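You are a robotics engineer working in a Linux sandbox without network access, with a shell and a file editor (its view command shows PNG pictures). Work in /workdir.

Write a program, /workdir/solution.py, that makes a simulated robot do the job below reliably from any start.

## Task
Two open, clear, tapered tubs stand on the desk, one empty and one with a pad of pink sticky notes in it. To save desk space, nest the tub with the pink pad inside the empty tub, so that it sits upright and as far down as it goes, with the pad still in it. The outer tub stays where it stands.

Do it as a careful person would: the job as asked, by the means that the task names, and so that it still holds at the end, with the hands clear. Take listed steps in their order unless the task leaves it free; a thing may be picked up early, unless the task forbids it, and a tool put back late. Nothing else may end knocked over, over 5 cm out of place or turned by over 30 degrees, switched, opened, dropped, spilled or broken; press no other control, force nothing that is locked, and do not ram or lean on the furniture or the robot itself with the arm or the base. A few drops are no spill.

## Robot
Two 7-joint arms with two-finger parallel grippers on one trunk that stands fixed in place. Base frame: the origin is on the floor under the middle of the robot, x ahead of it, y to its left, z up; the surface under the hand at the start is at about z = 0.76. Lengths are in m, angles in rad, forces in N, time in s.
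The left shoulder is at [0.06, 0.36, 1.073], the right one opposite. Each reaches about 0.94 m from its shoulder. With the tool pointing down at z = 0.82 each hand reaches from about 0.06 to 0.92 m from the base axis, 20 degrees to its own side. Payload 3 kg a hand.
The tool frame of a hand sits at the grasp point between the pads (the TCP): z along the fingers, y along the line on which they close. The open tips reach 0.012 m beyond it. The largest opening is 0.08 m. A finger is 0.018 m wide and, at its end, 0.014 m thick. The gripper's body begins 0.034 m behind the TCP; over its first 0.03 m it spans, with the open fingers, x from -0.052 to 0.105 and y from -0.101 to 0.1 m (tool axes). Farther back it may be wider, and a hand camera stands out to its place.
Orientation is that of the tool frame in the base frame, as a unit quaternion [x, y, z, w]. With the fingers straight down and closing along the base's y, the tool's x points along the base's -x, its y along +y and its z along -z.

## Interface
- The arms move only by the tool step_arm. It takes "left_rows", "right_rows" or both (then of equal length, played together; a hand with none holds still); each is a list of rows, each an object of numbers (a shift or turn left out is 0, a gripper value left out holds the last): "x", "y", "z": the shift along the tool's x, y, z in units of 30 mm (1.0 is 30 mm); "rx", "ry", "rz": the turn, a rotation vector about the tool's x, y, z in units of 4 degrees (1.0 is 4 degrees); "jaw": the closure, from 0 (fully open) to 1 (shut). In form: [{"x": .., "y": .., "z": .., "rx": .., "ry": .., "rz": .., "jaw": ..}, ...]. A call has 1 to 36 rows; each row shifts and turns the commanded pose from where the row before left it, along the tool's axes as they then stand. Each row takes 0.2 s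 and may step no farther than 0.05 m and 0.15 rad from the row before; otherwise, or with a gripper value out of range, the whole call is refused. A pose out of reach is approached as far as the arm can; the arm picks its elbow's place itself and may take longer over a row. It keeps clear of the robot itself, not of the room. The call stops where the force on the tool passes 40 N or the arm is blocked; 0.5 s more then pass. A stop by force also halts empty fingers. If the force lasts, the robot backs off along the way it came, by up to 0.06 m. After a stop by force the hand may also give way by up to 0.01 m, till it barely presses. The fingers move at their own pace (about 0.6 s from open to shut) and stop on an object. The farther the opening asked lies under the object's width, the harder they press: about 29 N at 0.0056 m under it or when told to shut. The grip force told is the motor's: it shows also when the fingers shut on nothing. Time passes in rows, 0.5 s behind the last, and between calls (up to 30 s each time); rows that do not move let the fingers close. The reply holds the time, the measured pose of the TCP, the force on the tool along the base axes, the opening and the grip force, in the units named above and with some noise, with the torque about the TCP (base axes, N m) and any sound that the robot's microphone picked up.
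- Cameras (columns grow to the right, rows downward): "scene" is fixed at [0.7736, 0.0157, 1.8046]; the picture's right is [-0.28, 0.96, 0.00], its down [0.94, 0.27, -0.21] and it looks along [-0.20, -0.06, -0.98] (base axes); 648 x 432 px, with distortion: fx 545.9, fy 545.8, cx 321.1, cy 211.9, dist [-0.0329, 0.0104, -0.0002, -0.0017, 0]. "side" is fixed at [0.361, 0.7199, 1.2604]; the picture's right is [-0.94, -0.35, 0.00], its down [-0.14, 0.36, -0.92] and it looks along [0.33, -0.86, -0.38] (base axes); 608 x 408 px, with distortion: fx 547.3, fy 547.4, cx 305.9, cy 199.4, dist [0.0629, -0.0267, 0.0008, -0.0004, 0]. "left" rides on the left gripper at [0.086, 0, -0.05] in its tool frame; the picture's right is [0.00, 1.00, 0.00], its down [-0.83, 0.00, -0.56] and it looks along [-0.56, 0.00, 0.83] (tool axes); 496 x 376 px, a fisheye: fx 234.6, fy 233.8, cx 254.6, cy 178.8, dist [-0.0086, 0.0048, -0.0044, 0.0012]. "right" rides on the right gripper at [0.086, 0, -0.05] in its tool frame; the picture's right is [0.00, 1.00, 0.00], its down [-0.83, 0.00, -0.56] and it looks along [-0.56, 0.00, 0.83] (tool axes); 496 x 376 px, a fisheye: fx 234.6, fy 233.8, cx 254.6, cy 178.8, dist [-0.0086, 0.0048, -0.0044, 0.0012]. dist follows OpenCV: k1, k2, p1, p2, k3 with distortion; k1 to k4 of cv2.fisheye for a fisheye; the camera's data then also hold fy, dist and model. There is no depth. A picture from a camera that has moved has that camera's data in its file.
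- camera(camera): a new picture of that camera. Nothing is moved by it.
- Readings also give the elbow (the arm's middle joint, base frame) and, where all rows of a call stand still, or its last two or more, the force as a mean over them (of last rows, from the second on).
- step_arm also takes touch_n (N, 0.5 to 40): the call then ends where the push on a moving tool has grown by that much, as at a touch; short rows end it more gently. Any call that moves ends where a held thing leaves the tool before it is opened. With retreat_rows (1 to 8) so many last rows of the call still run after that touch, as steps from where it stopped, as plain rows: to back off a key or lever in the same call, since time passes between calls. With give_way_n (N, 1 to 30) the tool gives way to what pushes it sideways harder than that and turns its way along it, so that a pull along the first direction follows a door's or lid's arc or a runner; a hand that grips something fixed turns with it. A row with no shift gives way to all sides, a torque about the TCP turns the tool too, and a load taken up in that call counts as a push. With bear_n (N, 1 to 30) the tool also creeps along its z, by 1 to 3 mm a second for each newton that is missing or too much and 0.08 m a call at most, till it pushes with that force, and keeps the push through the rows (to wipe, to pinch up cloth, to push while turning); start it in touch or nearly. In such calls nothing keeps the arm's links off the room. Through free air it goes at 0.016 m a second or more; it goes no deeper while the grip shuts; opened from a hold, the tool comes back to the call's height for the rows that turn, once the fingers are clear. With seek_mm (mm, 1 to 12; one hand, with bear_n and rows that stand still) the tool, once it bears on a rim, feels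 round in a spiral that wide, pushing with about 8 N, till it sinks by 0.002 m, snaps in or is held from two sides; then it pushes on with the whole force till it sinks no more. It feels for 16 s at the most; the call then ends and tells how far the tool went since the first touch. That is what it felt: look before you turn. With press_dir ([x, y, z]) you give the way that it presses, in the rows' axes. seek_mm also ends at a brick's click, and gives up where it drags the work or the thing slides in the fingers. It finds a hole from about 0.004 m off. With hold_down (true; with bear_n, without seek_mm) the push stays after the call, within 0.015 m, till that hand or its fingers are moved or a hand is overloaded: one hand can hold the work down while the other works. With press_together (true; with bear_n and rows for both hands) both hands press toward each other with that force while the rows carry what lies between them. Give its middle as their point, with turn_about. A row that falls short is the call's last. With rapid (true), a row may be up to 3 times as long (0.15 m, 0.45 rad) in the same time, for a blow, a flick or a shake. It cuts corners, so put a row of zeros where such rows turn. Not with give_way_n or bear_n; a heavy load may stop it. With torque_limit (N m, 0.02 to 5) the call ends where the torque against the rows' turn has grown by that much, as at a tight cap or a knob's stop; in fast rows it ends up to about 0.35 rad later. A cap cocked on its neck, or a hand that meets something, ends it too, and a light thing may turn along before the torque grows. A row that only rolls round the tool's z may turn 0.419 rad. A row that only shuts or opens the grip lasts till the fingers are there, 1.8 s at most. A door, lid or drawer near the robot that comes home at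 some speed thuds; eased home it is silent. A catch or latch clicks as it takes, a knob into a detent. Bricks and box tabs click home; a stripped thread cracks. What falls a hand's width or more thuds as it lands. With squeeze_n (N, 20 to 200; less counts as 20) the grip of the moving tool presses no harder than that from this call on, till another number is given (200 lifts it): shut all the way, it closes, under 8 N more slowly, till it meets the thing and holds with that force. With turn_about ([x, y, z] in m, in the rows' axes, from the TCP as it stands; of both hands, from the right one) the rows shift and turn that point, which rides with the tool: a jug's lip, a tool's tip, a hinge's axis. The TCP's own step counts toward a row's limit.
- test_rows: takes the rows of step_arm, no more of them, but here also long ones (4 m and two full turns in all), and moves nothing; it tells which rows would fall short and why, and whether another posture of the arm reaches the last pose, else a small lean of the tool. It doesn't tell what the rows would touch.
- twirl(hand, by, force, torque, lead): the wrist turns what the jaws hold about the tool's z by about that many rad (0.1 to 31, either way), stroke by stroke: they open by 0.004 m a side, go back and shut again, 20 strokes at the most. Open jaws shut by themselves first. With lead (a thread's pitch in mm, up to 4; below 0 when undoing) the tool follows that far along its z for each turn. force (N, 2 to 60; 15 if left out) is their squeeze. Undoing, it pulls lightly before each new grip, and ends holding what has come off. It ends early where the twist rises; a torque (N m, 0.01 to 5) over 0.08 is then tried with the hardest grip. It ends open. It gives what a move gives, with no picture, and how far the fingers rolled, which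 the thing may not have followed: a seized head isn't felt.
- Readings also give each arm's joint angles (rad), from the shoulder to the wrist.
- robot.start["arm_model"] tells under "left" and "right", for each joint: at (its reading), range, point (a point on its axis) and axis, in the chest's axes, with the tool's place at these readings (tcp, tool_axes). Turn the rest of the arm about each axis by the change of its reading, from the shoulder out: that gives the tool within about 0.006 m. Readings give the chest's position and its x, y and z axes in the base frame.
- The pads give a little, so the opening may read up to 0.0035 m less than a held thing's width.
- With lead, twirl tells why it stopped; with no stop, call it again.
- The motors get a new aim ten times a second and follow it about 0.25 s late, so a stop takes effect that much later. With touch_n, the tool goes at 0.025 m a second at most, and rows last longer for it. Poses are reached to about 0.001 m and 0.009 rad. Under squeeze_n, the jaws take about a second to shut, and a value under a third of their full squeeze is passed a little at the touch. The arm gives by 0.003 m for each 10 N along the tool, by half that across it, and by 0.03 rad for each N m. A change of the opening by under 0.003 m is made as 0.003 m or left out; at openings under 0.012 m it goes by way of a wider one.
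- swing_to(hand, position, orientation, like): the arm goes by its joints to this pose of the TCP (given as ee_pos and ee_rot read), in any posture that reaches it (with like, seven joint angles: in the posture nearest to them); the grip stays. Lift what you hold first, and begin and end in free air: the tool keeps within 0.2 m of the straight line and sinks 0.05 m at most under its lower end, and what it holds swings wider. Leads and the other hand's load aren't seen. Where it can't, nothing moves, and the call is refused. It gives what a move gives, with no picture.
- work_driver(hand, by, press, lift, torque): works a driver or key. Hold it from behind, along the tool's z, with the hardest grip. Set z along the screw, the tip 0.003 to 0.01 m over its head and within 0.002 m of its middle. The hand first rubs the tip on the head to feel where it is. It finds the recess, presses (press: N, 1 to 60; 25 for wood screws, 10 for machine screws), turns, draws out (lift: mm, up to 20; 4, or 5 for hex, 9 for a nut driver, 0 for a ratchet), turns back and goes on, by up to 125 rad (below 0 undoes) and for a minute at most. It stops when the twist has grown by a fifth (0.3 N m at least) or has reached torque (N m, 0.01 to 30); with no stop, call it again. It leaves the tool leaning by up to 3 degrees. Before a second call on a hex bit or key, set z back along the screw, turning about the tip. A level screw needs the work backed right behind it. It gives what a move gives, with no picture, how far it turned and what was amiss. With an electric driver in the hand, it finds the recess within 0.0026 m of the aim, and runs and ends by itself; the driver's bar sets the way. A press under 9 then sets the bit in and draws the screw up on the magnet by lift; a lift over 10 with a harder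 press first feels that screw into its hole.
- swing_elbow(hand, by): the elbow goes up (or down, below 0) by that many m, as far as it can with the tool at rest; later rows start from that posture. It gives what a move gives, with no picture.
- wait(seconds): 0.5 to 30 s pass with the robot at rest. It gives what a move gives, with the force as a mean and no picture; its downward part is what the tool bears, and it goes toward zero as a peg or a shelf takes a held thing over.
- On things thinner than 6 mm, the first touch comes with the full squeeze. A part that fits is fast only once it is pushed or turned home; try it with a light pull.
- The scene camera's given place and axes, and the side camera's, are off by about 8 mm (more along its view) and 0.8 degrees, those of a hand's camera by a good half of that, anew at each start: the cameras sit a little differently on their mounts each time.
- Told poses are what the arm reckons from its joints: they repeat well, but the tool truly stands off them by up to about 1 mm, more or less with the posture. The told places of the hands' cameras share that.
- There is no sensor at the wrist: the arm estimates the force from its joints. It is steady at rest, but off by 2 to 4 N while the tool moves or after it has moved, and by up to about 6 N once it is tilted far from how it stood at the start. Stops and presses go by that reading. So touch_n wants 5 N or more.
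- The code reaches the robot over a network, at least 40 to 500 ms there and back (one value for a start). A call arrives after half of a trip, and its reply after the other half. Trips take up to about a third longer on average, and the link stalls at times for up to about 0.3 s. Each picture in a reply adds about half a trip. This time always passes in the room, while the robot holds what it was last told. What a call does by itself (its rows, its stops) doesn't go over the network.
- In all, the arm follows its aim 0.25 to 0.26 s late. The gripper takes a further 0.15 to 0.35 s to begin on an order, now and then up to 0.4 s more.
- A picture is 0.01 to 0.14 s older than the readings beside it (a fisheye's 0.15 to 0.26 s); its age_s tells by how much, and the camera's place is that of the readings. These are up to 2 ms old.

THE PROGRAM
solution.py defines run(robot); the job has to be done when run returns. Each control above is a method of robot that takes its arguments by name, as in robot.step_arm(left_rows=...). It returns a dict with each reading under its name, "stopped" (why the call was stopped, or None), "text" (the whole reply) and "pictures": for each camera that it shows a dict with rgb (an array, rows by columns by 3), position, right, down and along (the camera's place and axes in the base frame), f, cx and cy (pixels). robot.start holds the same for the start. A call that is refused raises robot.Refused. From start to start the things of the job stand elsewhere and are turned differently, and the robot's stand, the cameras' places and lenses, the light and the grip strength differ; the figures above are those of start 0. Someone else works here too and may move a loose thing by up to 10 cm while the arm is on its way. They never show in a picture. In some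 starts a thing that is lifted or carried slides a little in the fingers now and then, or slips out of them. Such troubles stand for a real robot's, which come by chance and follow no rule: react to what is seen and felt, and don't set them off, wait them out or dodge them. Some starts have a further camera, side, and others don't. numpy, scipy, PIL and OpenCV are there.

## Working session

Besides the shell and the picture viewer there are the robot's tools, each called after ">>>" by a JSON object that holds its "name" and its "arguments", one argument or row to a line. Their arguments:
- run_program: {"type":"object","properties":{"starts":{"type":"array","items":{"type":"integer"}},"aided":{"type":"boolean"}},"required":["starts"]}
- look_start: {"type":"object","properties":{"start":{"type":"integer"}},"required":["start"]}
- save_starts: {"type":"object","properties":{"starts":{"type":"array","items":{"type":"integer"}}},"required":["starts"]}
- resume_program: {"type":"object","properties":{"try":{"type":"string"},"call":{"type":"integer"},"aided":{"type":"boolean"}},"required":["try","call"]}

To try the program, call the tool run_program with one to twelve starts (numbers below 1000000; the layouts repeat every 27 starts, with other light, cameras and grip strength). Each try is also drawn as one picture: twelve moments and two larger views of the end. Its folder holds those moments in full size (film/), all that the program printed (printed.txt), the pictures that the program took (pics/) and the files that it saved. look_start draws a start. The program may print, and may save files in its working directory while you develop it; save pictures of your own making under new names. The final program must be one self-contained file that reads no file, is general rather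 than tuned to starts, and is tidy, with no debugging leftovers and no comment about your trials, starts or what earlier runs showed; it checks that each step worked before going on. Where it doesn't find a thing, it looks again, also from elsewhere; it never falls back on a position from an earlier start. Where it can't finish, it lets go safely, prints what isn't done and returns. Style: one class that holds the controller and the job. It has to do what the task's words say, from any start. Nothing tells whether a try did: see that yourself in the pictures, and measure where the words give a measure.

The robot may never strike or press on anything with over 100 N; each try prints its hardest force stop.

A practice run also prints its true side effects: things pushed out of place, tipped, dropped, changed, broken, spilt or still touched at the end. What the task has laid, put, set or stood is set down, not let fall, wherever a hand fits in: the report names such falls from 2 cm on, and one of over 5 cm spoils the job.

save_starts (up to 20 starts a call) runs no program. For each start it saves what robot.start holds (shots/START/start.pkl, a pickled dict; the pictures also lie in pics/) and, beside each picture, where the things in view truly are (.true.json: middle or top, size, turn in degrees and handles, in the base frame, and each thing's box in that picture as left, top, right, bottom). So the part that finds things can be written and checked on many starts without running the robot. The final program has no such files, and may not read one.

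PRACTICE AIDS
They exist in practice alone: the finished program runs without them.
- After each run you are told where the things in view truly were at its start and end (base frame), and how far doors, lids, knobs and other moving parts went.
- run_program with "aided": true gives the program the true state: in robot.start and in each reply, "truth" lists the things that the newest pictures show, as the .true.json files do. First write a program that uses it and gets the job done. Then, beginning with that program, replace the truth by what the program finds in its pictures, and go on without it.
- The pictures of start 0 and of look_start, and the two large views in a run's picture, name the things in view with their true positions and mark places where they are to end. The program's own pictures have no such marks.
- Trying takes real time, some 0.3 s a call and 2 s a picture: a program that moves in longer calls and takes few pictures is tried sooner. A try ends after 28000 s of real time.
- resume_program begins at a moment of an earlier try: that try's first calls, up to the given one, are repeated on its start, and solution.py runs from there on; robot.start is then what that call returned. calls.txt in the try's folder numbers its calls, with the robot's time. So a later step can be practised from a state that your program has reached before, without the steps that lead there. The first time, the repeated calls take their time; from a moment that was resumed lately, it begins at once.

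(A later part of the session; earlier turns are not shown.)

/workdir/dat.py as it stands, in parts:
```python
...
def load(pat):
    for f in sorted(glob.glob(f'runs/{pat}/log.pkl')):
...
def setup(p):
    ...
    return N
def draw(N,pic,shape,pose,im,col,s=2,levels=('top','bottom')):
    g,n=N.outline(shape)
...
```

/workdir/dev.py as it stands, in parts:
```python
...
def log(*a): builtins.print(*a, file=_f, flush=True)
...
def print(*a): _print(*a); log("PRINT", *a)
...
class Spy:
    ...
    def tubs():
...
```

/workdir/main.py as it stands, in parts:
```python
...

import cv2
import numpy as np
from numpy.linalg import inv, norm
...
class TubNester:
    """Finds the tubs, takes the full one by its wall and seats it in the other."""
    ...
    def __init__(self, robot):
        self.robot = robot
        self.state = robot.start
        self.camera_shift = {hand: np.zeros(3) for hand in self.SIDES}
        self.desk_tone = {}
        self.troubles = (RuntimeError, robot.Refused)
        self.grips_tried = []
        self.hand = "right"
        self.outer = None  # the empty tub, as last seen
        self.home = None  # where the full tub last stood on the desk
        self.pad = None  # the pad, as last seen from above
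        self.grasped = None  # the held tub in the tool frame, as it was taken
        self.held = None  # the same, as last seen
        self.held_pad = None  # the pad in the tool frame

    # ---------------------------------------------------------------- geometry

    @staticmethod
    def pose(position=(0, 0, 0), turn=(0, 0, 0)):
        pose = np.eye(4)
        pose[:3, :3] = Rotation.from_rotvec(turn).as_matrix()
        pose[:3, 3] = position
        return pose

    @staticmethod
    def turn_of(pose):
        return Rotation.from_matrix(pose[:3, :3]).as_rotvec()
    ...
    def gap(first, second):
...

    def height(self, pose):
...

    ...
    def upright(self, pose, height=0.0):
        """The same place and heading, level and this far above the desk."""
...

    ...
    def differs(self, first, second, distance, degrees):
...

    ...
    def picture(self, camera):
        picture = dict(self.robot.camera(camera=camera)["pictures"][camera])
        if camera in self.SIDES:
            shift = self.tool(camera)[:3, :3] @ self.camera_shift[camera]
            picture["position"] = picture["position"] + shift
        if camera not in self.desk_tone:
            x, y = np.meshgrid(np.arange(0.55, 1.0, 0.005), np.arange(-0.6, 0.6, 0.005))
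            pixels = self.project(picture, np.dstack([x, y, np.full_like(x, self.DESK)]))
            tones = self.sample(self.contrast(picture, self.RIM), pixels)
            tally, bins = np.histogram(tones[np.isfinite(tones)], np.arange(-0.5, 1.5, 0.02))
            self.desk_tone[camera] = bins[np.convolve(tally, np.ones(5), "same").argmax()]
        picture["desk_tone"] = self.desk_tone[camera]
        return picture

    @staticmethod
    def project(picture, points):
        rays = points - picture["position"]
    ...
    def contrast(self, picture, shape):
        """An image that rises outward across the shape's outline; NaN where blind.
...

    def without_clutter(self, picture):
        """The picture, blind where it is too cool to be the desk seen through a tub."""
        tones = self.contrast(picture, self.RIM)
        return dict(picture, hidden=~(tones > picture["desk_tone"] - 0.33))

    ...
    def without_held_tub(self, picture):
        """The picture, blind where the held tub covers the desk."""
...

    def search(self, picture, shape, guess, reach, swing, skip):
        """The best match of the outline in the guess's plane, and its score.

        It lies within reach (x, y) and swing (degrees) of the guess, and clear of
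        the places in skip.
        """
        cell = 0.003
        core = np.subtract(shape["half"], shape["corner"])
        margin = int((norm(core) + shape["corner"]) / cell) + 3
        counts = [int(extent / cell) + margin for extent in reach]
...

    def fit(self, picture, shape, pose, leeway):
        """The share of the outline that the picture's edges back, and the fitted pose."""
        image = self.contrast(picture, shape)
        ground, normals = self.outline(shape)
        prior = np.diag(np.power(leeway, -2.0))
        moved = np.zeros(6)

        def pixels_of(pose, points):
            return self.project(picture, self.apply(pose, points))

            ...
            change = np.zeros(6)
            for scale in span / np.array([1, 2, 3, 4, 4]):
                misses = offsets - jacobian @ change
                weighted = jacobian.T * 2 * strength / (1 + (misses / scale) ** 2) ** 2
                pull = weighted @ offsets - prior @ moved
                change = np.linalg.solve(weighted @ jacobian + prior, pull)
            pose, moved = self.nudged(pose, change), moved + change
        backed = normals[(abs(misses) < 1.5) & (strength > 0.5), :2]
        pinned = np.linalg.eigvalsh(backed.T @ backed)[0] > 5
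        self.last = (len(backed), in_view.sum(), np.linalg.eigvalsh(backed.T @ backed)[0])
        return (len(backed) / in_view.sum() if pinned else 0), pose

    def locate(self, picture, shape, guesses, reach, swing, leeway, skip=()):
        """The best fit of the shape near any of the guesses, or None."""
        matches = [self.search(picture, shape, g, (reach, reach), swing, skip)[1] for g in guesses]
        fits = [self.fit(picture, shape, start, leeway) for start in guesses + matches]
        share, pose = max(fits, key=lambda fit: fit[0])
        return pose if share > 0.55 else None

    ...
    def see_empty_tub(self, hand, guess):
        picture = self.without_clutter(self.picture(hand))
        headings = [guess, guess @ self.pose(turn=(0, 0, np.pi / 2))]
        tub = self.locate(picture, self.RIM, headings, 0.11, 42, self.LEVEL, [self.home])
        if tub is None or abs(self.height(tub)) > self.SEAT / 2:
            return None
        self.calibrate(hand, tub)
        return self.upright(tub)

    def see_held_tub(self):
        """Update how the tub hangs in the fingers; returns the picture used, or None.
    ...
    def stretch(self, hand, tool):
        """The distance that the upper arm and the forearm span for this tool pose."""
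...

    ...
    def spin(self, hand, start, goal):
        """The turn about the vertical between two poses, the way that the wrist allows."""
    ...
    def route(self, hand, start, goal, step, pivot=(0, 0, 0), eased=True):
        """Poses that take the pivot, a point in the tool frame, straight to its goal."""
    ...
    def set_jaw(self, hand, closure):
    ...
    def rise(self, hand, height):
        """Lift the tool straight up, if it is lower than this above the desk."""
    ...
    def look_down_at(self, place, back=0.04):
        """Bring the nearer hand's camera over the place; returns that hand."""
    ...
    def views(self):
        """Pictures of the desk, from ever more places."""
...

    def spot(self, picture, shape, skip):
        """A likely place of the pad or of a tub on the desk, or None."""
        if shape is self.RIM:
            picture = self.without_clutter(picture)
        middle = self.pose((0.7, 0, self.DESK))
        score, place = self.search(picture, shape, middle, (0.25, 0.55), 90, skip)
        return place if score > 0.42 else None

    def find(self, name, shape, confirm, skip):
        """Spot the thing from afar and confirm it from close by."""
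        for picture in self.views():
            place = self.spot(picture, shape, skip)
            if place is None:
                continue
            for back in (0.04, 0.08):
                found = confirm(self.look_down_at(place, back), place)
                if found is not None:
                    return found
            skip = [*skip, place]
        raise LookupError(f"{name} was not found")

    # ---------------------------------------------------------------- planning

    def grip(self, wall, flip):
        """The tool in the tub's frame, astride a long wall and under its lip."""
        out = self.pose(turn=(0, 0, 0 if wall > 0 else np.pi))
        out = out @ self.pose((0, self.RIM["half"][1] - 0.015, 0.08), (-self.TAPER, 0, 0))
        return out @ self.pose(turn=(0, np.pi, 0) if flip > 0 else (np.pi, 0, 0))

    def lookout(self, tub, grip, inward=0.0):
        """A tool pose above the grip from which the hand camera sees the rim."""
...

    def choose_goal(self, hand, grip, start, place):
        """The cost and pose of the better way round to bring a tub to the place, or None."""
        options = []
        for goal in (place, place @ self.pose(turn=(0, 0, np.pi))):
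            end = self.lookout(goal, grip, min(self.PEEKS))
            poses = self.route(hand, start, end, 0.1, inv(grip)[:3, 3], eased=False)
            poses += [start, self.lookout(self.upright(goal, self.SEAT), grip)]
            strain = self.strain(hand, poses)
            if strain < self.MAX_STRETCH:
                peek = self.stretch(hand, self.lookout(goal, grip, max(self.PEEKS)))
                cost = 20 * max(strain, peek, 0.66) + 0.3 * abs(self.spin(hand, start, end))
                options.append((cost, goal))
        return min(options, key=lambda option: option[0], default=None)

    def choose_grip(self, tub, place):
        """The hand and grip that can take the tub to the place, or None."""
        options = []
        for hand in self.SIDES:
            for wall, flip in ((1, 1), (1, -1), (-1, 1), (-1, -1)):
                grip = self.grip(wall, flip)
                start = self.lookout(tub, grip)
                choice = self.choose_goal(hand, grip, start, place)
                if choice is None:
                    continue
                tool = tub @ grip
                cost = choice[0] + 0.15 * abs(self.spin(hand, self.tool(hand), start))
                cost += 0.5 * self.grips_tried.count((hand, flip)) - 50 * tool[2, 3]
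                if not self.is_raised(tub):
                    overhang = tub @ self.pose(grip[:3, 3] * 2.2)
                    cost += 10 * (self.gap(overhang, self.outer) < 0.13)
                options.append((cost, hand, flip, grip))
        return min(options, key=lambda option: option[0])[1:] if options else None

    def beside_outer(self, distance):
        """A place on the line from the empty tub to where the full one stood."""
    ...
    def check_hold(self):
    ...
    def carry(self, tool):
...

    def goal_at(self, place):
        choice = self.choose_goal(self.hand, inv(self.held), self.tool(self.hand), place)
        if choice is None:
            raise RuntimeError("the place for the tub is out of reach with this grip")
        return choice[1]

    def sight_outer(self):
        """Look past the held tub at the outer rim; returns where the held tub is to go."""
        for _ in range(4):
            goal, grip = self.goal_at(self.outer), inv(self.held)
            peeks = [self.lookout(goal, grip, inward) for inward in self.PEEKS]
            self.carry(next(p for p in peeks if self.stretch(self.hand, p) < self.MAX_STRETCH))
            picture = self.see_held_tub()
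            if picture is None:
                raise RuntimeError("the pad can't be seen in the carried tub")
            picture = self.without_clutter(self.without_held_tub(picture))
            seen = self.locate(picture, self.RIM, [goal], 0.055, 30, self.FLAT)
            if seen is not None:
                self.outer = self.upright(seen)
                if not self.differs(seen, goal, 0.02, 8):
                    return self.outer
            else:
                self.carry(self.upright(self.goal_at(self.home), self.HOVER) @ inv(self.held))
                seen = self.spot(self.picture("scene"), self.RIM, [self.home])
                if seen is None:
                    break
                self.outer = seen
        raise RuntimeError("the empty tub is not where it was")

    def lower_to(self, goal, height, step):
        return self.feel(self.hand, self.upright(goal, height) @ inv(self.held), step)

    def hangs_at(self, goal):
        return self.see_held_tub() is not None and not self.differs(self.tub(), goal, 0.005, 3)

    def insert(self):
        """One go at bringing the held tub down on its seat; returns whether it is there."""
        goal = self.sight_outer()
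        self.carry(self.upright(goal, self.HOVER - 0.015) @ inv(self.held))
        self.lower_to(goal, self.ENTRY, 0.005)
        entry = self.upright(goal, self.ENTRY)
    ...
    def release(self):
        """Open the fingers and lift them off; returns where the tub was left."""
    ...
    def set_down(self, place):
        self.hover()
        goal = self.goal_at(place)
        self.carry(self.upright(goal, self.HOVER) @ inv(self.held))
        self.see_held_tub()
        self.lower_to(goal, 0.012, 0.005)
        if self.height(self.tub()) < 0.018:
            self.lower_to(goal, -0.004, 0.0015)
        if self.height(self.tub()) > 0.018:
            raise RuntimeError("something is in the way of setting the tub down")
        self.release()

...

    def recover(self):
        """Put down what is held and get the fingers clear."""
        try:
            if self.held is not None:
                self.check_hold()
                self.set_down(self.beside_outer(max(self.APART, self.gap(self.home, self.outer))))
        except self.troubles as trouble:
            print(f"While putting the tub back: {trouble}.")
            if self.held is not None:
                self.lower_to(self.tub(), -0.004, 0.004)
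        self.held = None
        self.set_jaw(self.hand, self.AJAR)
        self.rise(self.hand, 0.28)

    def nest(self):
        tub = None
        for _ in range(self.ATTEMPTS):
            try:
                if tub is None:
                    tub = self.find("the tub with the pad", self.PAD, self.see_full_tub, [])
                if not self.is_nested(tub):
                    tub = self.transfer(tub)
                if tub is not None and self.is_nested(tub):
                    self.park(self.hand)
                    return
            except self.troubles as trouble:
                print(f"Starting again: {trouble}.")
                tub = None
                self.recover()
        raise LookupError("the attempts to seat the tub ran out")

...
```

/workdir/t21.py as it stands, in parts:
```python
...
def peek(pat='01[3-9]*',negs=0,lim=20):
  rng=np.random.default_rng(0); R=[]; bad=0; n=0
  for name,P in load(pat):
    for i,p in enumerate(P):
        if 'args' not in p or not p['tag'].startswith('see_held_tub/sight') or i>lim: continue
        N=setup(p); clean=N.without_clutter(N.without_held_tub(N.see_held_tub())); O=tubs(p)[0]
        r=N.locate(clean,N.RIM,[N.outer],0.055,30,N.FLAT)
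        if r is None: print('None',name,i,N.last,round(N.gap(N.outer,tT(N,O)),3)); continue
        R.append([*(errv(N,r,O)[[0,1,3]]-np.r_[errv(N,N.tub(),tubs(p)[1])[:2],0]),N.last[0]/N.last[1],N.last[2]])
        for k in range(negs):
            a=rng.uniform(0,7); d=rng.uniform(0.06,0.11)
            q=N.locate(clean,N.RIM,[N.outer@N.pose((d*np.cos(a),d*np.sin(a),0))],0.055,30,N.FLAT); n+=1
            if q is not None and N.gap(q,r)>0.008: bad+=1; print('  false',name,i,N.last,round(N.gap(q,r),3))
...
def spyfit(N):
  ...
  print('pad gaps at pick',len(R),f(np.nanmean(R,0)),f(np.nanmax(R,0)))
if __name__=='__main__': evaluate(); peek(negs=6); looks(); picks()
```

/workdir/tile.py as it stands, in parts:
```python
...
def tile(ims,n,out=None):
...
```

```bash
cd /workdir && python - <<'E'
s=open('main.py').read()
def rep(a,b):
    global s
    assert s.count(a)==1,(s.count(a),a)
    s=s.replace(a,b)
def between(a,b,new):
    global s
    i=s.index(a); j=s.index(b,i); s=s[:i]+new+s[j:]
rep('''        self.desk_tone = {}
''','')
between('''        if camera not in self.desk_tone:''','''        return picture

    @staticmethod
    def project''','')
between('''    def without_clutter(''','''    @staticmethod
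    def outline''','')
rep('''        picture = self.without_clutter(self.picture(hand))
        headings = [guess, guess @ self.pose(turn=(0, 0, np.pi / 2))]
        tub = self.locate(picture, self.RIM, headings, 0.11, 42, self.LEVEL, [self.home])
''','''        """The empty tub, seen from above, or None."""
        headings = [guess, guess @ self.pose(turn=(0, 0, np.pi / 2))]
        tub = self.locate(self.picture(hand), self.RIM, headings, 0.055, 42, self.LEVEL)
''')
rep('''leeway, skip=()):
        """The best fit''','''leeway):
        """The best fit''')
rep('''(reach, reach), swing, skip)[1] for g in guesses]''','''(reach, reach), swing)[1] for g in guesses]''')
rep('swing, skip):\n        """The best match','swing, skip=()):\n        """The best match')
between('''    def spot(''','''    # ---------------------------------------------------------------- planning''','''    def spot(self, picture, shape, skip):
        """Likely places of the pad or of a tub on the desk, the likeliest first."""
        middle = self.pose((0.7, 0, self.DESK))
        for _ in range(3):
            score, place = self.search(picture, shape, middle, (0.25, 0.55), 90, skip)
            if score < 0.42:
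                return
            yield place
            skip = [*skip, place]

    def find(self, name, shape, confirm, skip):
        """Spot the thing from afar and confirm it from close by."""
        for picture, back in zip(self.views(), itertools.cycle((0.04, 0.07, 0.02))):
            for place in self.spot(picture, shape, skip):
                found = confirm(self.look_down_at(place, back), place)
                if found is not None:
                    return found
        raise LookupError(f"{name} was not found")

''')
rep('import cv2\n','import itertools\n\nimport cv2\n')
between('''    def choose_goal(''','''    def choose_grip''','''    def choose_goal(self, hand, grip, start, place):
        """The better way round to bring a tub to the place: (out of reach, cost, pose)."""
        options = []
        for goal in (place, place @ self.pose(turn=(0, 0, np.pi))):
            end = self.lookout(goal, grip, min(self.PEEKS))
            poses = self.route(hand, start, end, 0.1, inv(grip)[:3, 3], eased=False)
            poses += [start, self.lookout(self.upright(goal, self.SEAT), grip)]
            strain = self.strain(hand, poses)
            peek = self.stretch(hand, self.lookout(goal, grip, max(self.PEEKS)))
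            cost = 20 * max(strain, peek, 0.66) + 0.3 * abs(self.spin(hand, start, end))
            options.append((strain > self.MAX_STRETCH, cost, goal))
        return min(options, key=lambda option: option[:2])

''')
rep('''                choice = self.choose_goal(hand, grip, start, place)
                if choice is None:
                    continue
                tool = tub @ grip
                cost = choice[0] + 0.15 * abs(self.spin(hand, self.tool(hand), start))
                cost += 0.5 * self.grips_tried.count((hand, flip)) - 50 * tool[2, 3]
''','''                out_of_reach, cost, _ = self.choose_goal(hand, grip, start, place)
                if out_of_reach:
                    continue
                cost += 0.15 * abs(self.spin(hand, self.tool(hand), start))
                cost += 0.5 * self.grips_tried.count((hand, flip)) - 50 * self.height(tub @ grip)
''')
between('''    def goal_at(''','''    def lower_to''','''    def goal_at(self, place):
        return self.choose_goal(self.hand, inv(self.held), self.tool(self.hand), place)[2]

    def carry_over(self, place):
        """Hold the tub above the place, the easier way round; returns the pose below it."""
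        goal = self.goal_at(place)
        self.carry(self.upright(goal, self.HOVER) @ inv(self.held))
        return goal

    def peek(self, goal):
        """Look past the held tub at the outer rim; returns the outer tub, or None."""
        poses = [self.lookout(goal, inv(self.held), inward) for inward in self.PEEKS]
        poses = [pose for pose in poses if self.strain(self.hand, [pose]) < self.MAX_STRETCH]
        if not poses:
            raise RuntimeError("the empty tub is out of reach with this grip")
        self.carry(poses[0])
        picture = self.see_held_tub()
        if picture is None:
            raise RuntimeError("the pad can't be seen in the carried tub")
        return self.locate(self.without_held_tub(picture), self.RIM, [goal], 0.055, 30, self.FLAT)

    def sight_outer(self):
        """Follow the empty tub to wherever it now is; returns where the held tub is to go."""
        for _ in range(4):
            goal = self.goal_at(self.outer)
            seen = self.peek(goal)
            if seen is not None:
                self.outer = self.upright(seen)
                if not self.differs(seen, goal, 0.02, 8):
                    return self.outer
                continue
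            self.carry_over(self.home)
            score, seen = self.search(self.picture("scene"), self.RIM, goal, (0.13, 0.13), 90)
            if score < 0.42:
                break
            if self.gap(seen, goal) < 0.025:
                return goal
            self.outer = seen
        raise RuntimeError("the empty tub is not where it was")

''')
rep('''        goal = self.goal_at(place)
        self.carry(self.upright(goal, self.HOVER) @ inv(self.held))
        self.see_held_tub()
        self.lower_to(goal, 0.012''','''        goal = self.carry_over(place)
        self.see_held_tub()
        self.lower_to(goal, 0.012''')
between('''    def recover(''','''    def nest(''','''    def recover(self):
        """Put down what is held, on a free part of the desk, and get the fingers clear."""
        for extra in (0.0, 0.06, -0.06):
            if self.held is not None:
                distance = max(self.APART, self.gap(self.home, self.outer) + extra)
                try:
                    self.check_hold()
                    self.set_down(self.beside_outer(distance))
                except self.troubles as trouble:
                    print(f"While putting the tub back: {trouble}.")
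        if self.held is not None:
            self.lower_to(self.tub(), -0.004, 0.004)
            self.release()
        self.set_jaw(self.hand, self.AJAR)
        self.rise(self.hand, 0.28)

''')
open('main.py','w').write(s)
t=open('t21.py').read()
t=t.replace("N.without_clutter(N.without_held_tub(N.see_held_tub()))","N.without_held_tub(N.see_held_tub())").replace("not p['tag'].startswith('see_held_tub/sight')","not p['tag'].startswith(('see_held_tub/sight','see_held_tub/peek'))").replace("peek(negs=6)","peek(negs=3,lim=16)")
open('t21.py','w').write(t)
E
cat > t25.py <<'E'
from t21 import *
R=[];Q=[]
for name,P in load('01[4-9]*'):
    for i,p in enumerate(P[:16]):
        N=setup(p); T=[tT(N,t) for t in tubs(p)]
        if p['tag'].startswith('see_empty'):
            pic=N.picture(p['cam']); skip=T
            for k in range(2):
                sc,g=N.search(pic,N.RIM,N.pose((0.7,0,0.76)),(0.25,0.55),90,skip); skip=skip+[g]; spyfit(N); r=N.see_empty_tub(p['cam'],g); R.append(max(N.shares))
                if r is not None: print('false confirm',name,i,round(sc,2),N.shares,r[:2,3])
        if p['cam']=='scene' and p['tag'].startswith('sight_outer'):
            a=np.random.uniform(0,7); sc,g=N.search(p,N.RIM,N.pose((0.09*np.cos(a),0.09*np.sin(a),0))@T[0],(0.13,0.13),90); Q.append((round(float(sc),2),round(N.gap(g,T[0])*1e3)))
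print(np.sort(R)[-8:].tolist()); print(Q)
E
python t21.py; python t25.py
```

```text
n 119 fail 0 dz -0.7±0.8 droop -0.16±0.80 max 2.7 pitch -0.27±0.72 max 2.1
  false 014_start7 9 (26, np.int64(47), np.float64(8.840967407711668)) 0.017
None 015_start27 9 (13, np.int64(42), np.float64(2.2611522086184626)) 0.006
peek 32 sd [  1.2   1.4   0.6] max [  3.4   3.7   2.0] frac [0.72, 0.73, 0.78, 0.8] pin 6.7 false 1 96
015_start27 13 nestL None [0.48, 0.98, 0.5, 0.98, 0.51, 0.28, 0.51, 0.31]
deskD 31 mean [ -0.0  -4.5  -0.0  -0.2   0.0] sd [  4.4   4.9   0.0   0.4   0.0] max [ 12.6  11.9   0.0   1.4   0.0] share 0.81 margin 0.12 pad 0.98
emptyD 31 mean [  2.5   0.1  -0.0  -0.0   0.0] sd [  5.8   3.4   0.0   0.4   0.0] max [ 13.0   7.5   0.0   1.0   0.0] share 0.75 margin 0.26 pad 0.75
deskL 31 mean [  2.5   0.0  -0.0  -0.0   0.0] sd [  5.8   3.4   0.0   0.3   0.0] max [ 13.3   8.1   0.0   0.6   0.0] share 0.79 margin 0.13 pad 0.98
nestL 39 mean [ -0.7  -0.4   0.4  -0.0   0.1] sd [  2.1   1.6   1.3   0.5   0.8] max [  6.8   6.7   3.3   1.3   2.4] share 0.56 margin 0.14 pad 0.98
nestD 9 mean [ -1.0  -0.9  -0.0  -0.0   0.6] sd [  1.3   1.7   1.4   0.3   0.6] max [  3.6   4.7   3.0   0.5   2.0] share 0.65 margin 0.07 pad 1.00
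pad gaps at pick 37 [  1.3   1.2   3.3] [  3.5   3.0  14.2]
false confirm 014_start11 3 0.45 [0.68, 0.79, 0.68, 0.79] [ 0.8 -0.6]
false confirm 014_start11 3 0.41 [0.56, 0.56, 0.54, 0.54, 0.42, 0.42, 0.51, 0.51] [ 0.8 -0.2]
false confirm 014_start15 3 0.64 [0.77, 0.73, 0.78, 0.73] [ 0.8 -0.6]
false confirm 014_start19 3 0.36 [0.66, 0.66, 0.75, 0.75, 0.61, 0.61, 0.75, 0.75] [ 0.8 -0.6]
false confirm 014_start20 3 0.38 [0.4, 0.42, 0.68, 0.75] [ 0.8 -0.6]
false confirm 014_start24 3 0.6 [0.87, 0.81, 0.87, 0.81] [ 0.9 -0.6]
false confirm 014_start4 3 0.47 [0.64, 0.67, 0.64, 0.62] [ 0.8 -0.6]
false confirm 014_start5 3 0.42 [0.66, 0.59, 0.69, 0.6] [ 0.8 -0.6]
false confirm 015_start27 3 0.67 [0.69, 0.75, 0.69, 0.75] [ 0.9 -0.6]
false confirm 015_start29 3 0.52 [0.74, 0.88, 0.76, 0.88] [ 0.9 -0.6]
false confirm 015_start29 3 0.43 [0.5, 0.5, 0.55, 0.55, 0.51, 0.51, 0.59, 0.59] [ 1. -0.]
false confirm 015_start31 3 0.39 [0.45, 0.25, 0.58, 0.66] [ 0.8 -0.6]
false confirm 015_start32 3 0.41 [0.7, 0.7, 0.69, 0.69, 0.69, 0.69, 0.7, 0.7] [ 0.8 -0.6]
false confirm 015_start33 3 0.65 [0.81, 0.75, 0.81, 0.74] [ 0.8 -0.6]
false confirm 015_start36 3 0.4 [0.42, 0.42, 0.59, 0.59] [ 0.8 -0.6]
[0.75, 0.75, 0.78, 0.79, 0.8, 0.81, 0.87, 0.88]
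[(0.7, 13), (0.71, 14), (0.7, 14), (0.68, 5), (0.67, 5), (0.67, 3)]
```

```bash
cd /workdir && cat > t23.py <<'E'
from t21 import *
import sys
ims=[]
for a in sys.argv[1:]:
    run,i=a.split(':'); P=pickle.load(open(f'runs/{run}/log.pkl','rb')); p=P[int(i)]
    N=setup(p); q=N.without_held_tub(N.see_held_tub()); fit=N.fit
    im=big(p,1.5); m=cv2.resize(q['hidden'].astype(np.uint8),None,fx=1.5,fy=1.5)>0; im[m]=im[m]*0.6
    def g(pic,shape,pose,lee):
        r=fit(pic,shape,pose,lee); draw(N,pic,shape,r[1],im,(0,0,255),1.5); print(run,round(r[0],2),N.last); return r
    N.fit=g; N.locate(q,N.RIM,[N.outer],0.055,30,N.FLAT)
    con=np.nan_to_num(N.contrast(p,N.RIM)); con=cv2.cvtColor(np.clip((con+0.3)*250,0,255).astype(np.uint8),cv2.COLOR_GRAY2BGR)
    ims+=[im,cv2.resize(con,None,fx=1.5,fy=1.5)]
tile(ims,2,'v.png')
E
python t23.py 015_start27:9
```

```text
015_start27 0 (19, np.int64(22), np.float64(4.857107444352107))
015_start27 0 (13, np.int64(42), np.float64(2.2611522086184626))
```

View /workdir/v.png

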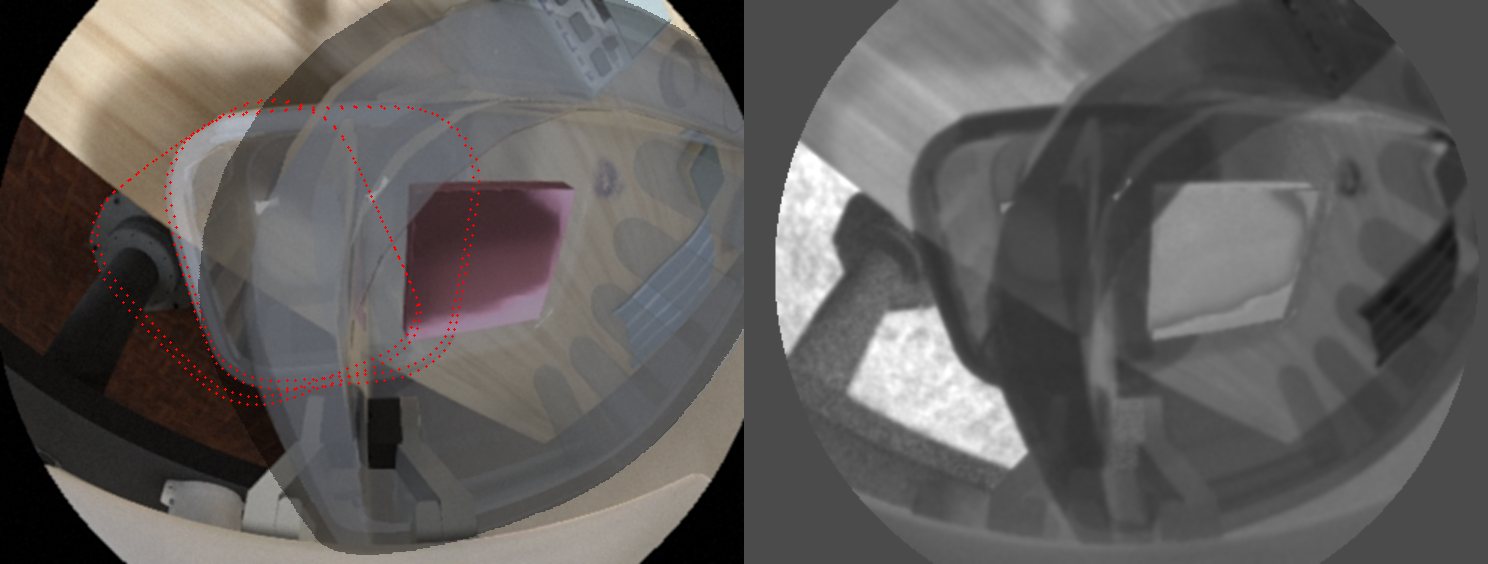

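```bash
cd /workdir && sed -i 's/backed.T @ backed)\[0\] > 5/backed.T @ backed)[0] > 4/' main.py && cat > x1.py <<'E'
def nest_x(N):
    pic=N.picture('scene'); skip=[N.pose((*t['centre'][:2],0.76)) for t in N.robot.truth if t['name']=='storage box']
    fit=N.fit; sh=[]
    def g(*a): r=fit(*a); sh.append(round(float(r[0]),2)); return r
    N.fit=g
    for k in range(4):
        sc,pl=N.search(pic,N.RIM,N.pose((0.7,0,0.76)),(0.25,0.55),90,skip); skip=skip+[pl]; sh.clear()
        r=N.see_empty_tub(N.look_down_at(pl),pl); log('CAND',round(float(sc),2),pl[:2,3].round(2),sh,r is not None)
TubNester.nest=nest_x
E
cat main.py dev.py x1.py > solution.py
```

```text
(no output)
```

>>> {"name": "run_program", "arguments": {
  "starts": [4,15,29,33],
  "aided": true
}}

```text
start 4: the program crashed; ended at 0 s after 1 calls; force stops 0; side effects: none; picture: runs/016_start4/film.png
truly, at the start (base frame, m): storage box middle [0.65, 0.2, 0.811], turned -90.0 degrees; storage box middle [0.618, -0.237, 0.811], turned -107.0 degrees; sticky notes middle [0.65, 0.2, 0.769], turned -90.0 degrees; felt label key middle [0.846, -0.213, 0.813], slid to -0.0 (shut 0.0, open 0.003); brush label key middle [0.846, -0.18, 0.813], slid to -0.0 (shut 0.0, open 0.003); label printer power switch middle [0.864, -0.206, 0.815], slid to 0.0 (shut 0.0, open 0.014); black label key middle [0.846, -0.147, 0.813], slid to -0.0 (shut 0.0, open 0.003)
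truly, at the end (base frame, m): storage box middle [0.65, 0.2, 0.811], turned -90.0 degrees; storage box middle [0.618, -0.237, 0.811], turned -107.0 degrees; sticky notes middle [0.65, 0.2, 0.769], turned -90.0 degrees; felt label key middle [0.846, -0.213, 0.813], slid to -0.0 (shut 0.0, open 0.003); brush label key middle [0.846, -0.18, 0.813], slid to -0.0 (shut 0.0, open 0.003); label printer power switch middle [0.864, -0.206, 0.815], slid to 0.0 (shut 0.0, open 0.014); black label key middle [0.846, -0.147, 0.813], slid to -0.0 (shut 0.0, open 0.003)
truly, parts that move: felt label key slides from 0 (shut) to 3 (open) mm: -0 at the start, -0 to -0 on the way, -0 at the end; brush label key slides from 0 (shut) to 3 (open) mm: -0 at the start, -0 to -0 on the way, -0 at the end; label printer power switch slides from 0 (shut) to 14 (open) mm: 0 at the start, 0 to 0 on the way, 0 at the end; black label key slides from 0 (shut) to 3 (open) mm: -0 at the start, -0 to -0 on the way, -0 at the end
Traceback (most recent call last):
  File "solution.py", line 772, in run
    try: N.run()
         ~~~~~^^
  File "solution.py", line 719, in run
    self.nest()
    ~~~~~~~~~^^
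  File "solution.py", line 777, in nest_x
    pic=N.picture('scene'); skip=[N.pose((*t['centre'][:2],0.76)) for t in N.robot.truth if t['name']=='storage box']
  File "solution.py", line 120, in picture
    picture = dict(self.robot.camera(camera=camera)["pictures"][camera])
                   ~~~~~~~~~~~~~~~~~^^^^^^^^^^^^^^^
  File "solution.py", line 743, in call
    read={k: v for k, v in s.N.state.items() if k not in ('pictures', 'truth', 'arm_model')}, shift={k: v.copy() for k, v in s.N.camera_shift.items()}, held=s.N.held, grasped=s.N.grasped, held_pad=s.N.held_pad, outer=s.N.outer, home=s.N.home, tone=dict(s.N.desk_tone), args=s.args)
                                                                                                                                                                                                                                                             ^^^^^^^^^^^^^
AttributeError: 'TubNester' object has no attribute 'desk_tone'

start 15: the program crashed; ended at 1 s after 1 calls; force stops 0; side effects: none; picture: runs/016_start15/film.png
truly, at the start (base frame, m): storage box middle [0.65, 0.2, 0.811], turned -90.0 degrees; storage box middle [0.599, -0.1, 0.811], turned 30.0 degrees; sticky notes middle [0.65, 0.2, 0.769], turned -90.0 degrees; felt label key middle [0.846, -0.213, 0.813], slid to -0.0 (shut 0.0, open 0.003); brush label key middle [0.846, -0.18, 0.813], slid to -0.0 (shut 0.0, open 0.003); black label key middle [0.846, -0.147, 0.813], slid to -0.0 (shut 0.0, open 0.003); label printer power switch middle [0.864, -0.206, 0.815], slid to 0.0 (shut 0.0, open 0.014)
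truly, at the end (base frame, m): storage box middle [0.65, 0.2, 0.811], turned -90.0 degrees; storage box middle [0.599, -0.1, 0.811], turned 30.0 degrees; sticky notes middle [0.65, 0.2, 0.769], turned -90.0 degrees; felt label key middle [0.846, -0.213, 0.813], slid to -0.0 (shut 0.0, open 0.003); brush label key middle [0.846, -0.18, 0.813], slid to -0.0 (shut 0.0, open 0.003); black label key middle [0.846, -0.147, 0.813], slid to -0.0 (shut 0.0, open 0.003); label printer power switch middle [0.864, -0.206, 0.815], slid to 0.0 (shut 0.0, open 0.014)
truly, parts that move: felt label key slides from 0 (shut) to 3 (open) mm: -0 at the start, -0 to -0 on the way, -0 at the end; brush label key slides from 0 (shut) to 3 (open) mm: -0 at the start, -0 to -0 on the way, -0 at the end; black label key slides from 0 (shut) to 3 (open) mm: -0 at the start, -0 to -0 on the way, -0 at the end; label printer power switch slides from 0 (shut) to 14 (open) mm: 0 at the start, 0 to 0 on the way, 0 at the end
Traceback (most recent call last):
  File "solution.py", line 772, in run
    try: N.run()
         ~~~~~^^
  File "solution.py", line 719, in run
    self.nest()
    ~~~~~~~~~^^
  File "solution.py", line 777, in nest_x
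    pic=N.picture('scene'); skip=[N.pose((*t['centre'][:2],0.76)) for t in N.robot.truth if t['name']=='storage box']
  File "solution.py", line 120, in picture
    picture = dict(self.robot.camera(camera=camera)["pictures"][camera])
                   ~~~~~~~~~~~~~~~~~^^^^^^^^^^^^^^^
  File "solution.py", line 743, in call
    read={k: v for k, v in s.N.state.items() if k not in ('pictures', 'truth', 'arm_model')}, shift={k: v.copy() for k, v in s.N.camera_shift.items()}, held=s.N.held, grasped=s.N.grasped, held_pad=s.N.held_pad, outer=s.N.outer, home=s.N.home, tone=dict(s.N.desk_tone), args=s.args)
                                                                                                                                                                                                                                                             ^^^^^^^^^^^^^
AttributeError: 'TubNester' object has no attribute 'desk_tone'

start 29: the program crashed; ended at 0 s after 1 calls; force stops 0; side effects: none; picture: runs/016_start29/film.png
truly, at the start (base frame, m): storage box middle [0.75, 0.15, 0.811], turned -90.0 degrees; storage box middle [0.711, -0.156, 0.811], turned 94.0 degrees; sticky notes middle [0.75, 0.15, 0.769], turned -90.0 degrees
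truly, at the end (base frame, m): storage box middle [0.75, 0.15, 0.811], turned -90.0 degrees; storage box middle [0.711, -0.156, 0.811], turned 94.0 degrees; sticky notes middle [0.75, 0.15, 0.769], turned -90.0 degrees
Traceback (most recent call last):
  File "solution.py", line 772, in run
    try: N.run()
         ~~~~~^^
  File "solution.py", line 719, in run
    self.nest()
    ~~~~~~~~~^^
  File "solution.py", line 777, in nest_x
    pic=N.picture('scene'); skip=[N.pose((*t['centre'][:2],0.76)) for t in N.robot.truth if t['name']=='storage box']
  File "solution.py", line 120, in picture
    picture = dict(self.robot.camera(camera=camera)["pictures"][camera])
                   ~~~~~~~~~~~~~~~~~^^^^^^^^^^^^^^^
  File "solution.py", line 743, in call
    read={k: v for k, v in s.N.state.items() if k not in ('pictures', 'truth', 'arm_model')}, shift={k: v.copy() for k, v in s.N.camera_shift.items()}, held=s.N.held, grasped=s.N.grasped, held_pad=s.N.held_pad, outer=s.N.outer, home=s.N.home, tone=dict(s.N.desk_tone), args=s.args)
                                                                                                                                                                                                                                                             ^^^^^^^^^^^^^
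AttributeError: 'TubNester' object has no attribute 'desk_tone'

start 33: the program crashed; ended at 0 s after 1 calls; force stops 0; side effects: none; picture: runs/016_start33/film.png
truly, at the start (base frame, m): storage box middle [0.7, 0.2, 0.811], turned -90.0 degrees; storage box middle [0.626, -0.106, 0.811], turned -6.0 degrees; sticky notes middle [0.7, 0.2, 0.769], turned -90.0 degrees
truly, at the end (base frame, m): storage box middle [0.7, 0.2, 0.811], turned -90.0 degrees; storage box middle [0.626, -0.106, 0.811], turned -6.0 degrees; sticky notes middle [0.7, 0.2, 0.769], turned -90.0 degrees
Traceback (most recent call last):
  File "solution.py", line 772, in run
    try: N.run()
         ~~~~~^^
  File "solution.py", line 719, in run
    self.nest()
    ~~~~~~~~~^^
  File "solution.py", line 777, in nest_x
    pic=N.picture('scene'); skip=[N.pose((*t['centre'][:2],0.76)) for t in N.robot.truth if t['name']=='storage box']
  File "solution.py", line 120, in picture
    picture = dict(self.robot.camera(camera=camera)["pictures"][camera])
                   ~~~~~~~~~~~~~~~~~^^^^^^^^^^^^^^^
  File "solution.py", line 743, in call
    read={k: v for k, v in s.N.state.items() if k not in ('pictures', 'truth', 'arm_model')}, shift={k: v.copy() for k, v in s.N.camera_shift.items()}, held=s.N.held, grasped=s.N.grasped, held_pad=s.N.held_pad, outer=s.N.outer, home=s.N.home, tone=dict(s.N.desk_tone), args=s.args)
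                                                                                                                                                                                                                                                             ^^^^^^^^^^^^^
AttributeError: 'TubNester' object has no attribute 'desk_tone'
```

```bash
cd /workdir && grep -h CAND runs/016*/log.txt
```

```text
(no output)
```

```bash
cd /workdir && cat dev.py && cat x1.py && wc -l main.py && cat summ.py
```

```text
import pickle, builtins, traceback
_f = open("log.txt", "w")
def log(*a): builtins.print(*a, file=_f, flush=True)
_print = print
def print(*a): _print(*a); log("PRINT", *a)
def fm(v): return '[' + ' '.join(f'{x:.1f}' for x in v) + ']'
class Spy:
    def __init__(s, r): s.r = r; s.start = r.start; s.Refused = r.Refused; s.truth = r.start.get('truth'); s.pics = []; s.N = None; s.args = None
    def __getattr__(s, n):
        def call(**kw):
            o = getattr(s.r, n)(**kw); s.truth = o.get('truth') or s.truth
            if n == 'camera':
                import inspect
                p = dict(o['pictures'][kw['camera']]); p.update(cam=kw['camera'], truth=o.get('truth'), tag='/'.join(f.function for f in inspect.stack()[2:5] if f.function not in ('call', 'wrapped')),
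                    read={k: v for k, v in s.N.state.items() if k not in ('pictures', 'truth', 'arm_model')}, shift={k: v.copy() for k, v in s.N.camera_shift.items()}, held=s.N.held, grasped=s.N.grasped, held_pad=s.N.held_pad, outer=s.N.outer, home=s.N.home, tone=dict(s.N.desk_tone), args=s.args)
                s.pics.append(p)
            elif o.get('stopped'): log('   stop', o['t'], o['stopped'][:90])
            return o
        return call
def run(robot):
    spy = Spy(robot); N = spy.N = TubNester(spy)
    def tubs():
        if not spy.truth: return []
        return [t for t in spy.truth if t['name'] == 'storage box']
    def err(T):
        if T is None: return 'None'
        c = N.apply(T, [0, 0, 0.051]); s = f'z{N.height(T)*1e3:.1f} tilt{N.tilt(T):.1f}'
        if not tubs(): return fm(c * 1e3) + s
        t = min(tubs(), key=lambda t: norm(c - t['centre']))
        ax = N.tool(N.hand)[:3, 0].copy(); ax[2] = 0; ax /= norm(ax); ax = np.array([ax, np.cross([0, 0, -1], ax), [0, 0, 1]])
        return f"err{fm(ax @ (c - t['centre']) * 1e3)} yaw{np.degrees(N.wrap(2 * (N.yaw(T) - np.radians(t['yaw']))) / 2):.1f} {s}/{t['tilt']}"
    def world(): return ' '.join(f"({t['centre'][0]*1e3:.0f},{t['centre'][1]*1e3:.0f},{t['centre'][2]*1e3:.0f},{t['yaw']:.0f},{t['tilt']})" for t in sorted(tubs(), key=lambda t: (t['centre'][2], t['centre'][1])))
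    def hook(name, show):
        f = getattr(N, name)
        def wrapped(*a, **k):
            spy.args = (name, a); r = f(*a, **k); log(f"{N.state['t']:.0f}", name, show(r)); return r
        setattr(N, name, wrapped)
    w = lambda: f" w{N.state[N.hand + '_grip_width']*1e3:.1f}"
    hook('see_full_tub', lambda r: (err(r) + (f' pad z{N.height(N.pad)*1e3:.1f} t{N.tilt(N.pad):.1f} ' if r is not None else '') + world()))
    hook('see_empty_tub', err); hook('sight_outer', lambda r: err(r) + ' ' + world())
    hook('see_held_tub', lambda r: ('' if r else 'UNSEEN ') + err(N.tub()) + w())
    hook('lower_to', lambda r: f'{r} z{N.height(N.tub())*1e3:.1f} ' + world())
    hook('insert', str); hook('choose_grip', lambda r: r and (r[0], r[1], round(r[2][1, 3], 2))); hook('recover', lambda r: world())
    try: N.run()
    except Exception: log(traceback.format_exc()); raise
    finally:
        log('END', N.state['t'], world()); pickle.dump(spy.pics, open('log.pkl', 'wb'))
def nest_x(N):
    pic=N.picture('scene'); skip=[N.pose((*t['centre'][:2],0.76)) for t in N.robot.truth if t['name']=='storage box']
    fit=N.fit; sh=[]
    def g(*a): r=fit(*a); sh.append(round(float(r[0]),2)); return r
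    N.fit=g
    for k in range(4):
        sc,pl=N.search(pic,N.RIM,N.pose((0.7,0,0.76)),(0.25,0.55),90,skip); skip=skip+[pl]; sh.clear()
        r=N.see_empty_tub(N.look_down_at(pl),pl); log('CAND',round(float(sc),2),pl[:2,3].round(2),sh,r is not None)
TubNester.nest=nest_x
726 main.py
import sys,glob,re
for f in sorted(glob.glob(f'runs/{sys.argv[1]}*/log.txt'),key=lambda f:int(f.split('start')[1].split('/')[0])):
    L=open(f).read().splitlines()
    w=[float(m) for l in L for m in re.findall(r' w([\d.]+)$',l)]
    fin=[l for l in L if 'see_full_tub' in l][-1]
    print(f.split('/')[1][4:].ljust(9),'ins',''.join(l.split()[-1][0] for l in L if ' insert ' in l),'w',min(w,default=0),max(w,default=0),'none',sum('None' in l or 'UNSEEN' in l for l in L),re.findall(r'z\S+ tilt\S+',fin),L[-1][4:],[l[6:50] for l in L if 'PRINT' in l and 'Done:' not in l])
```

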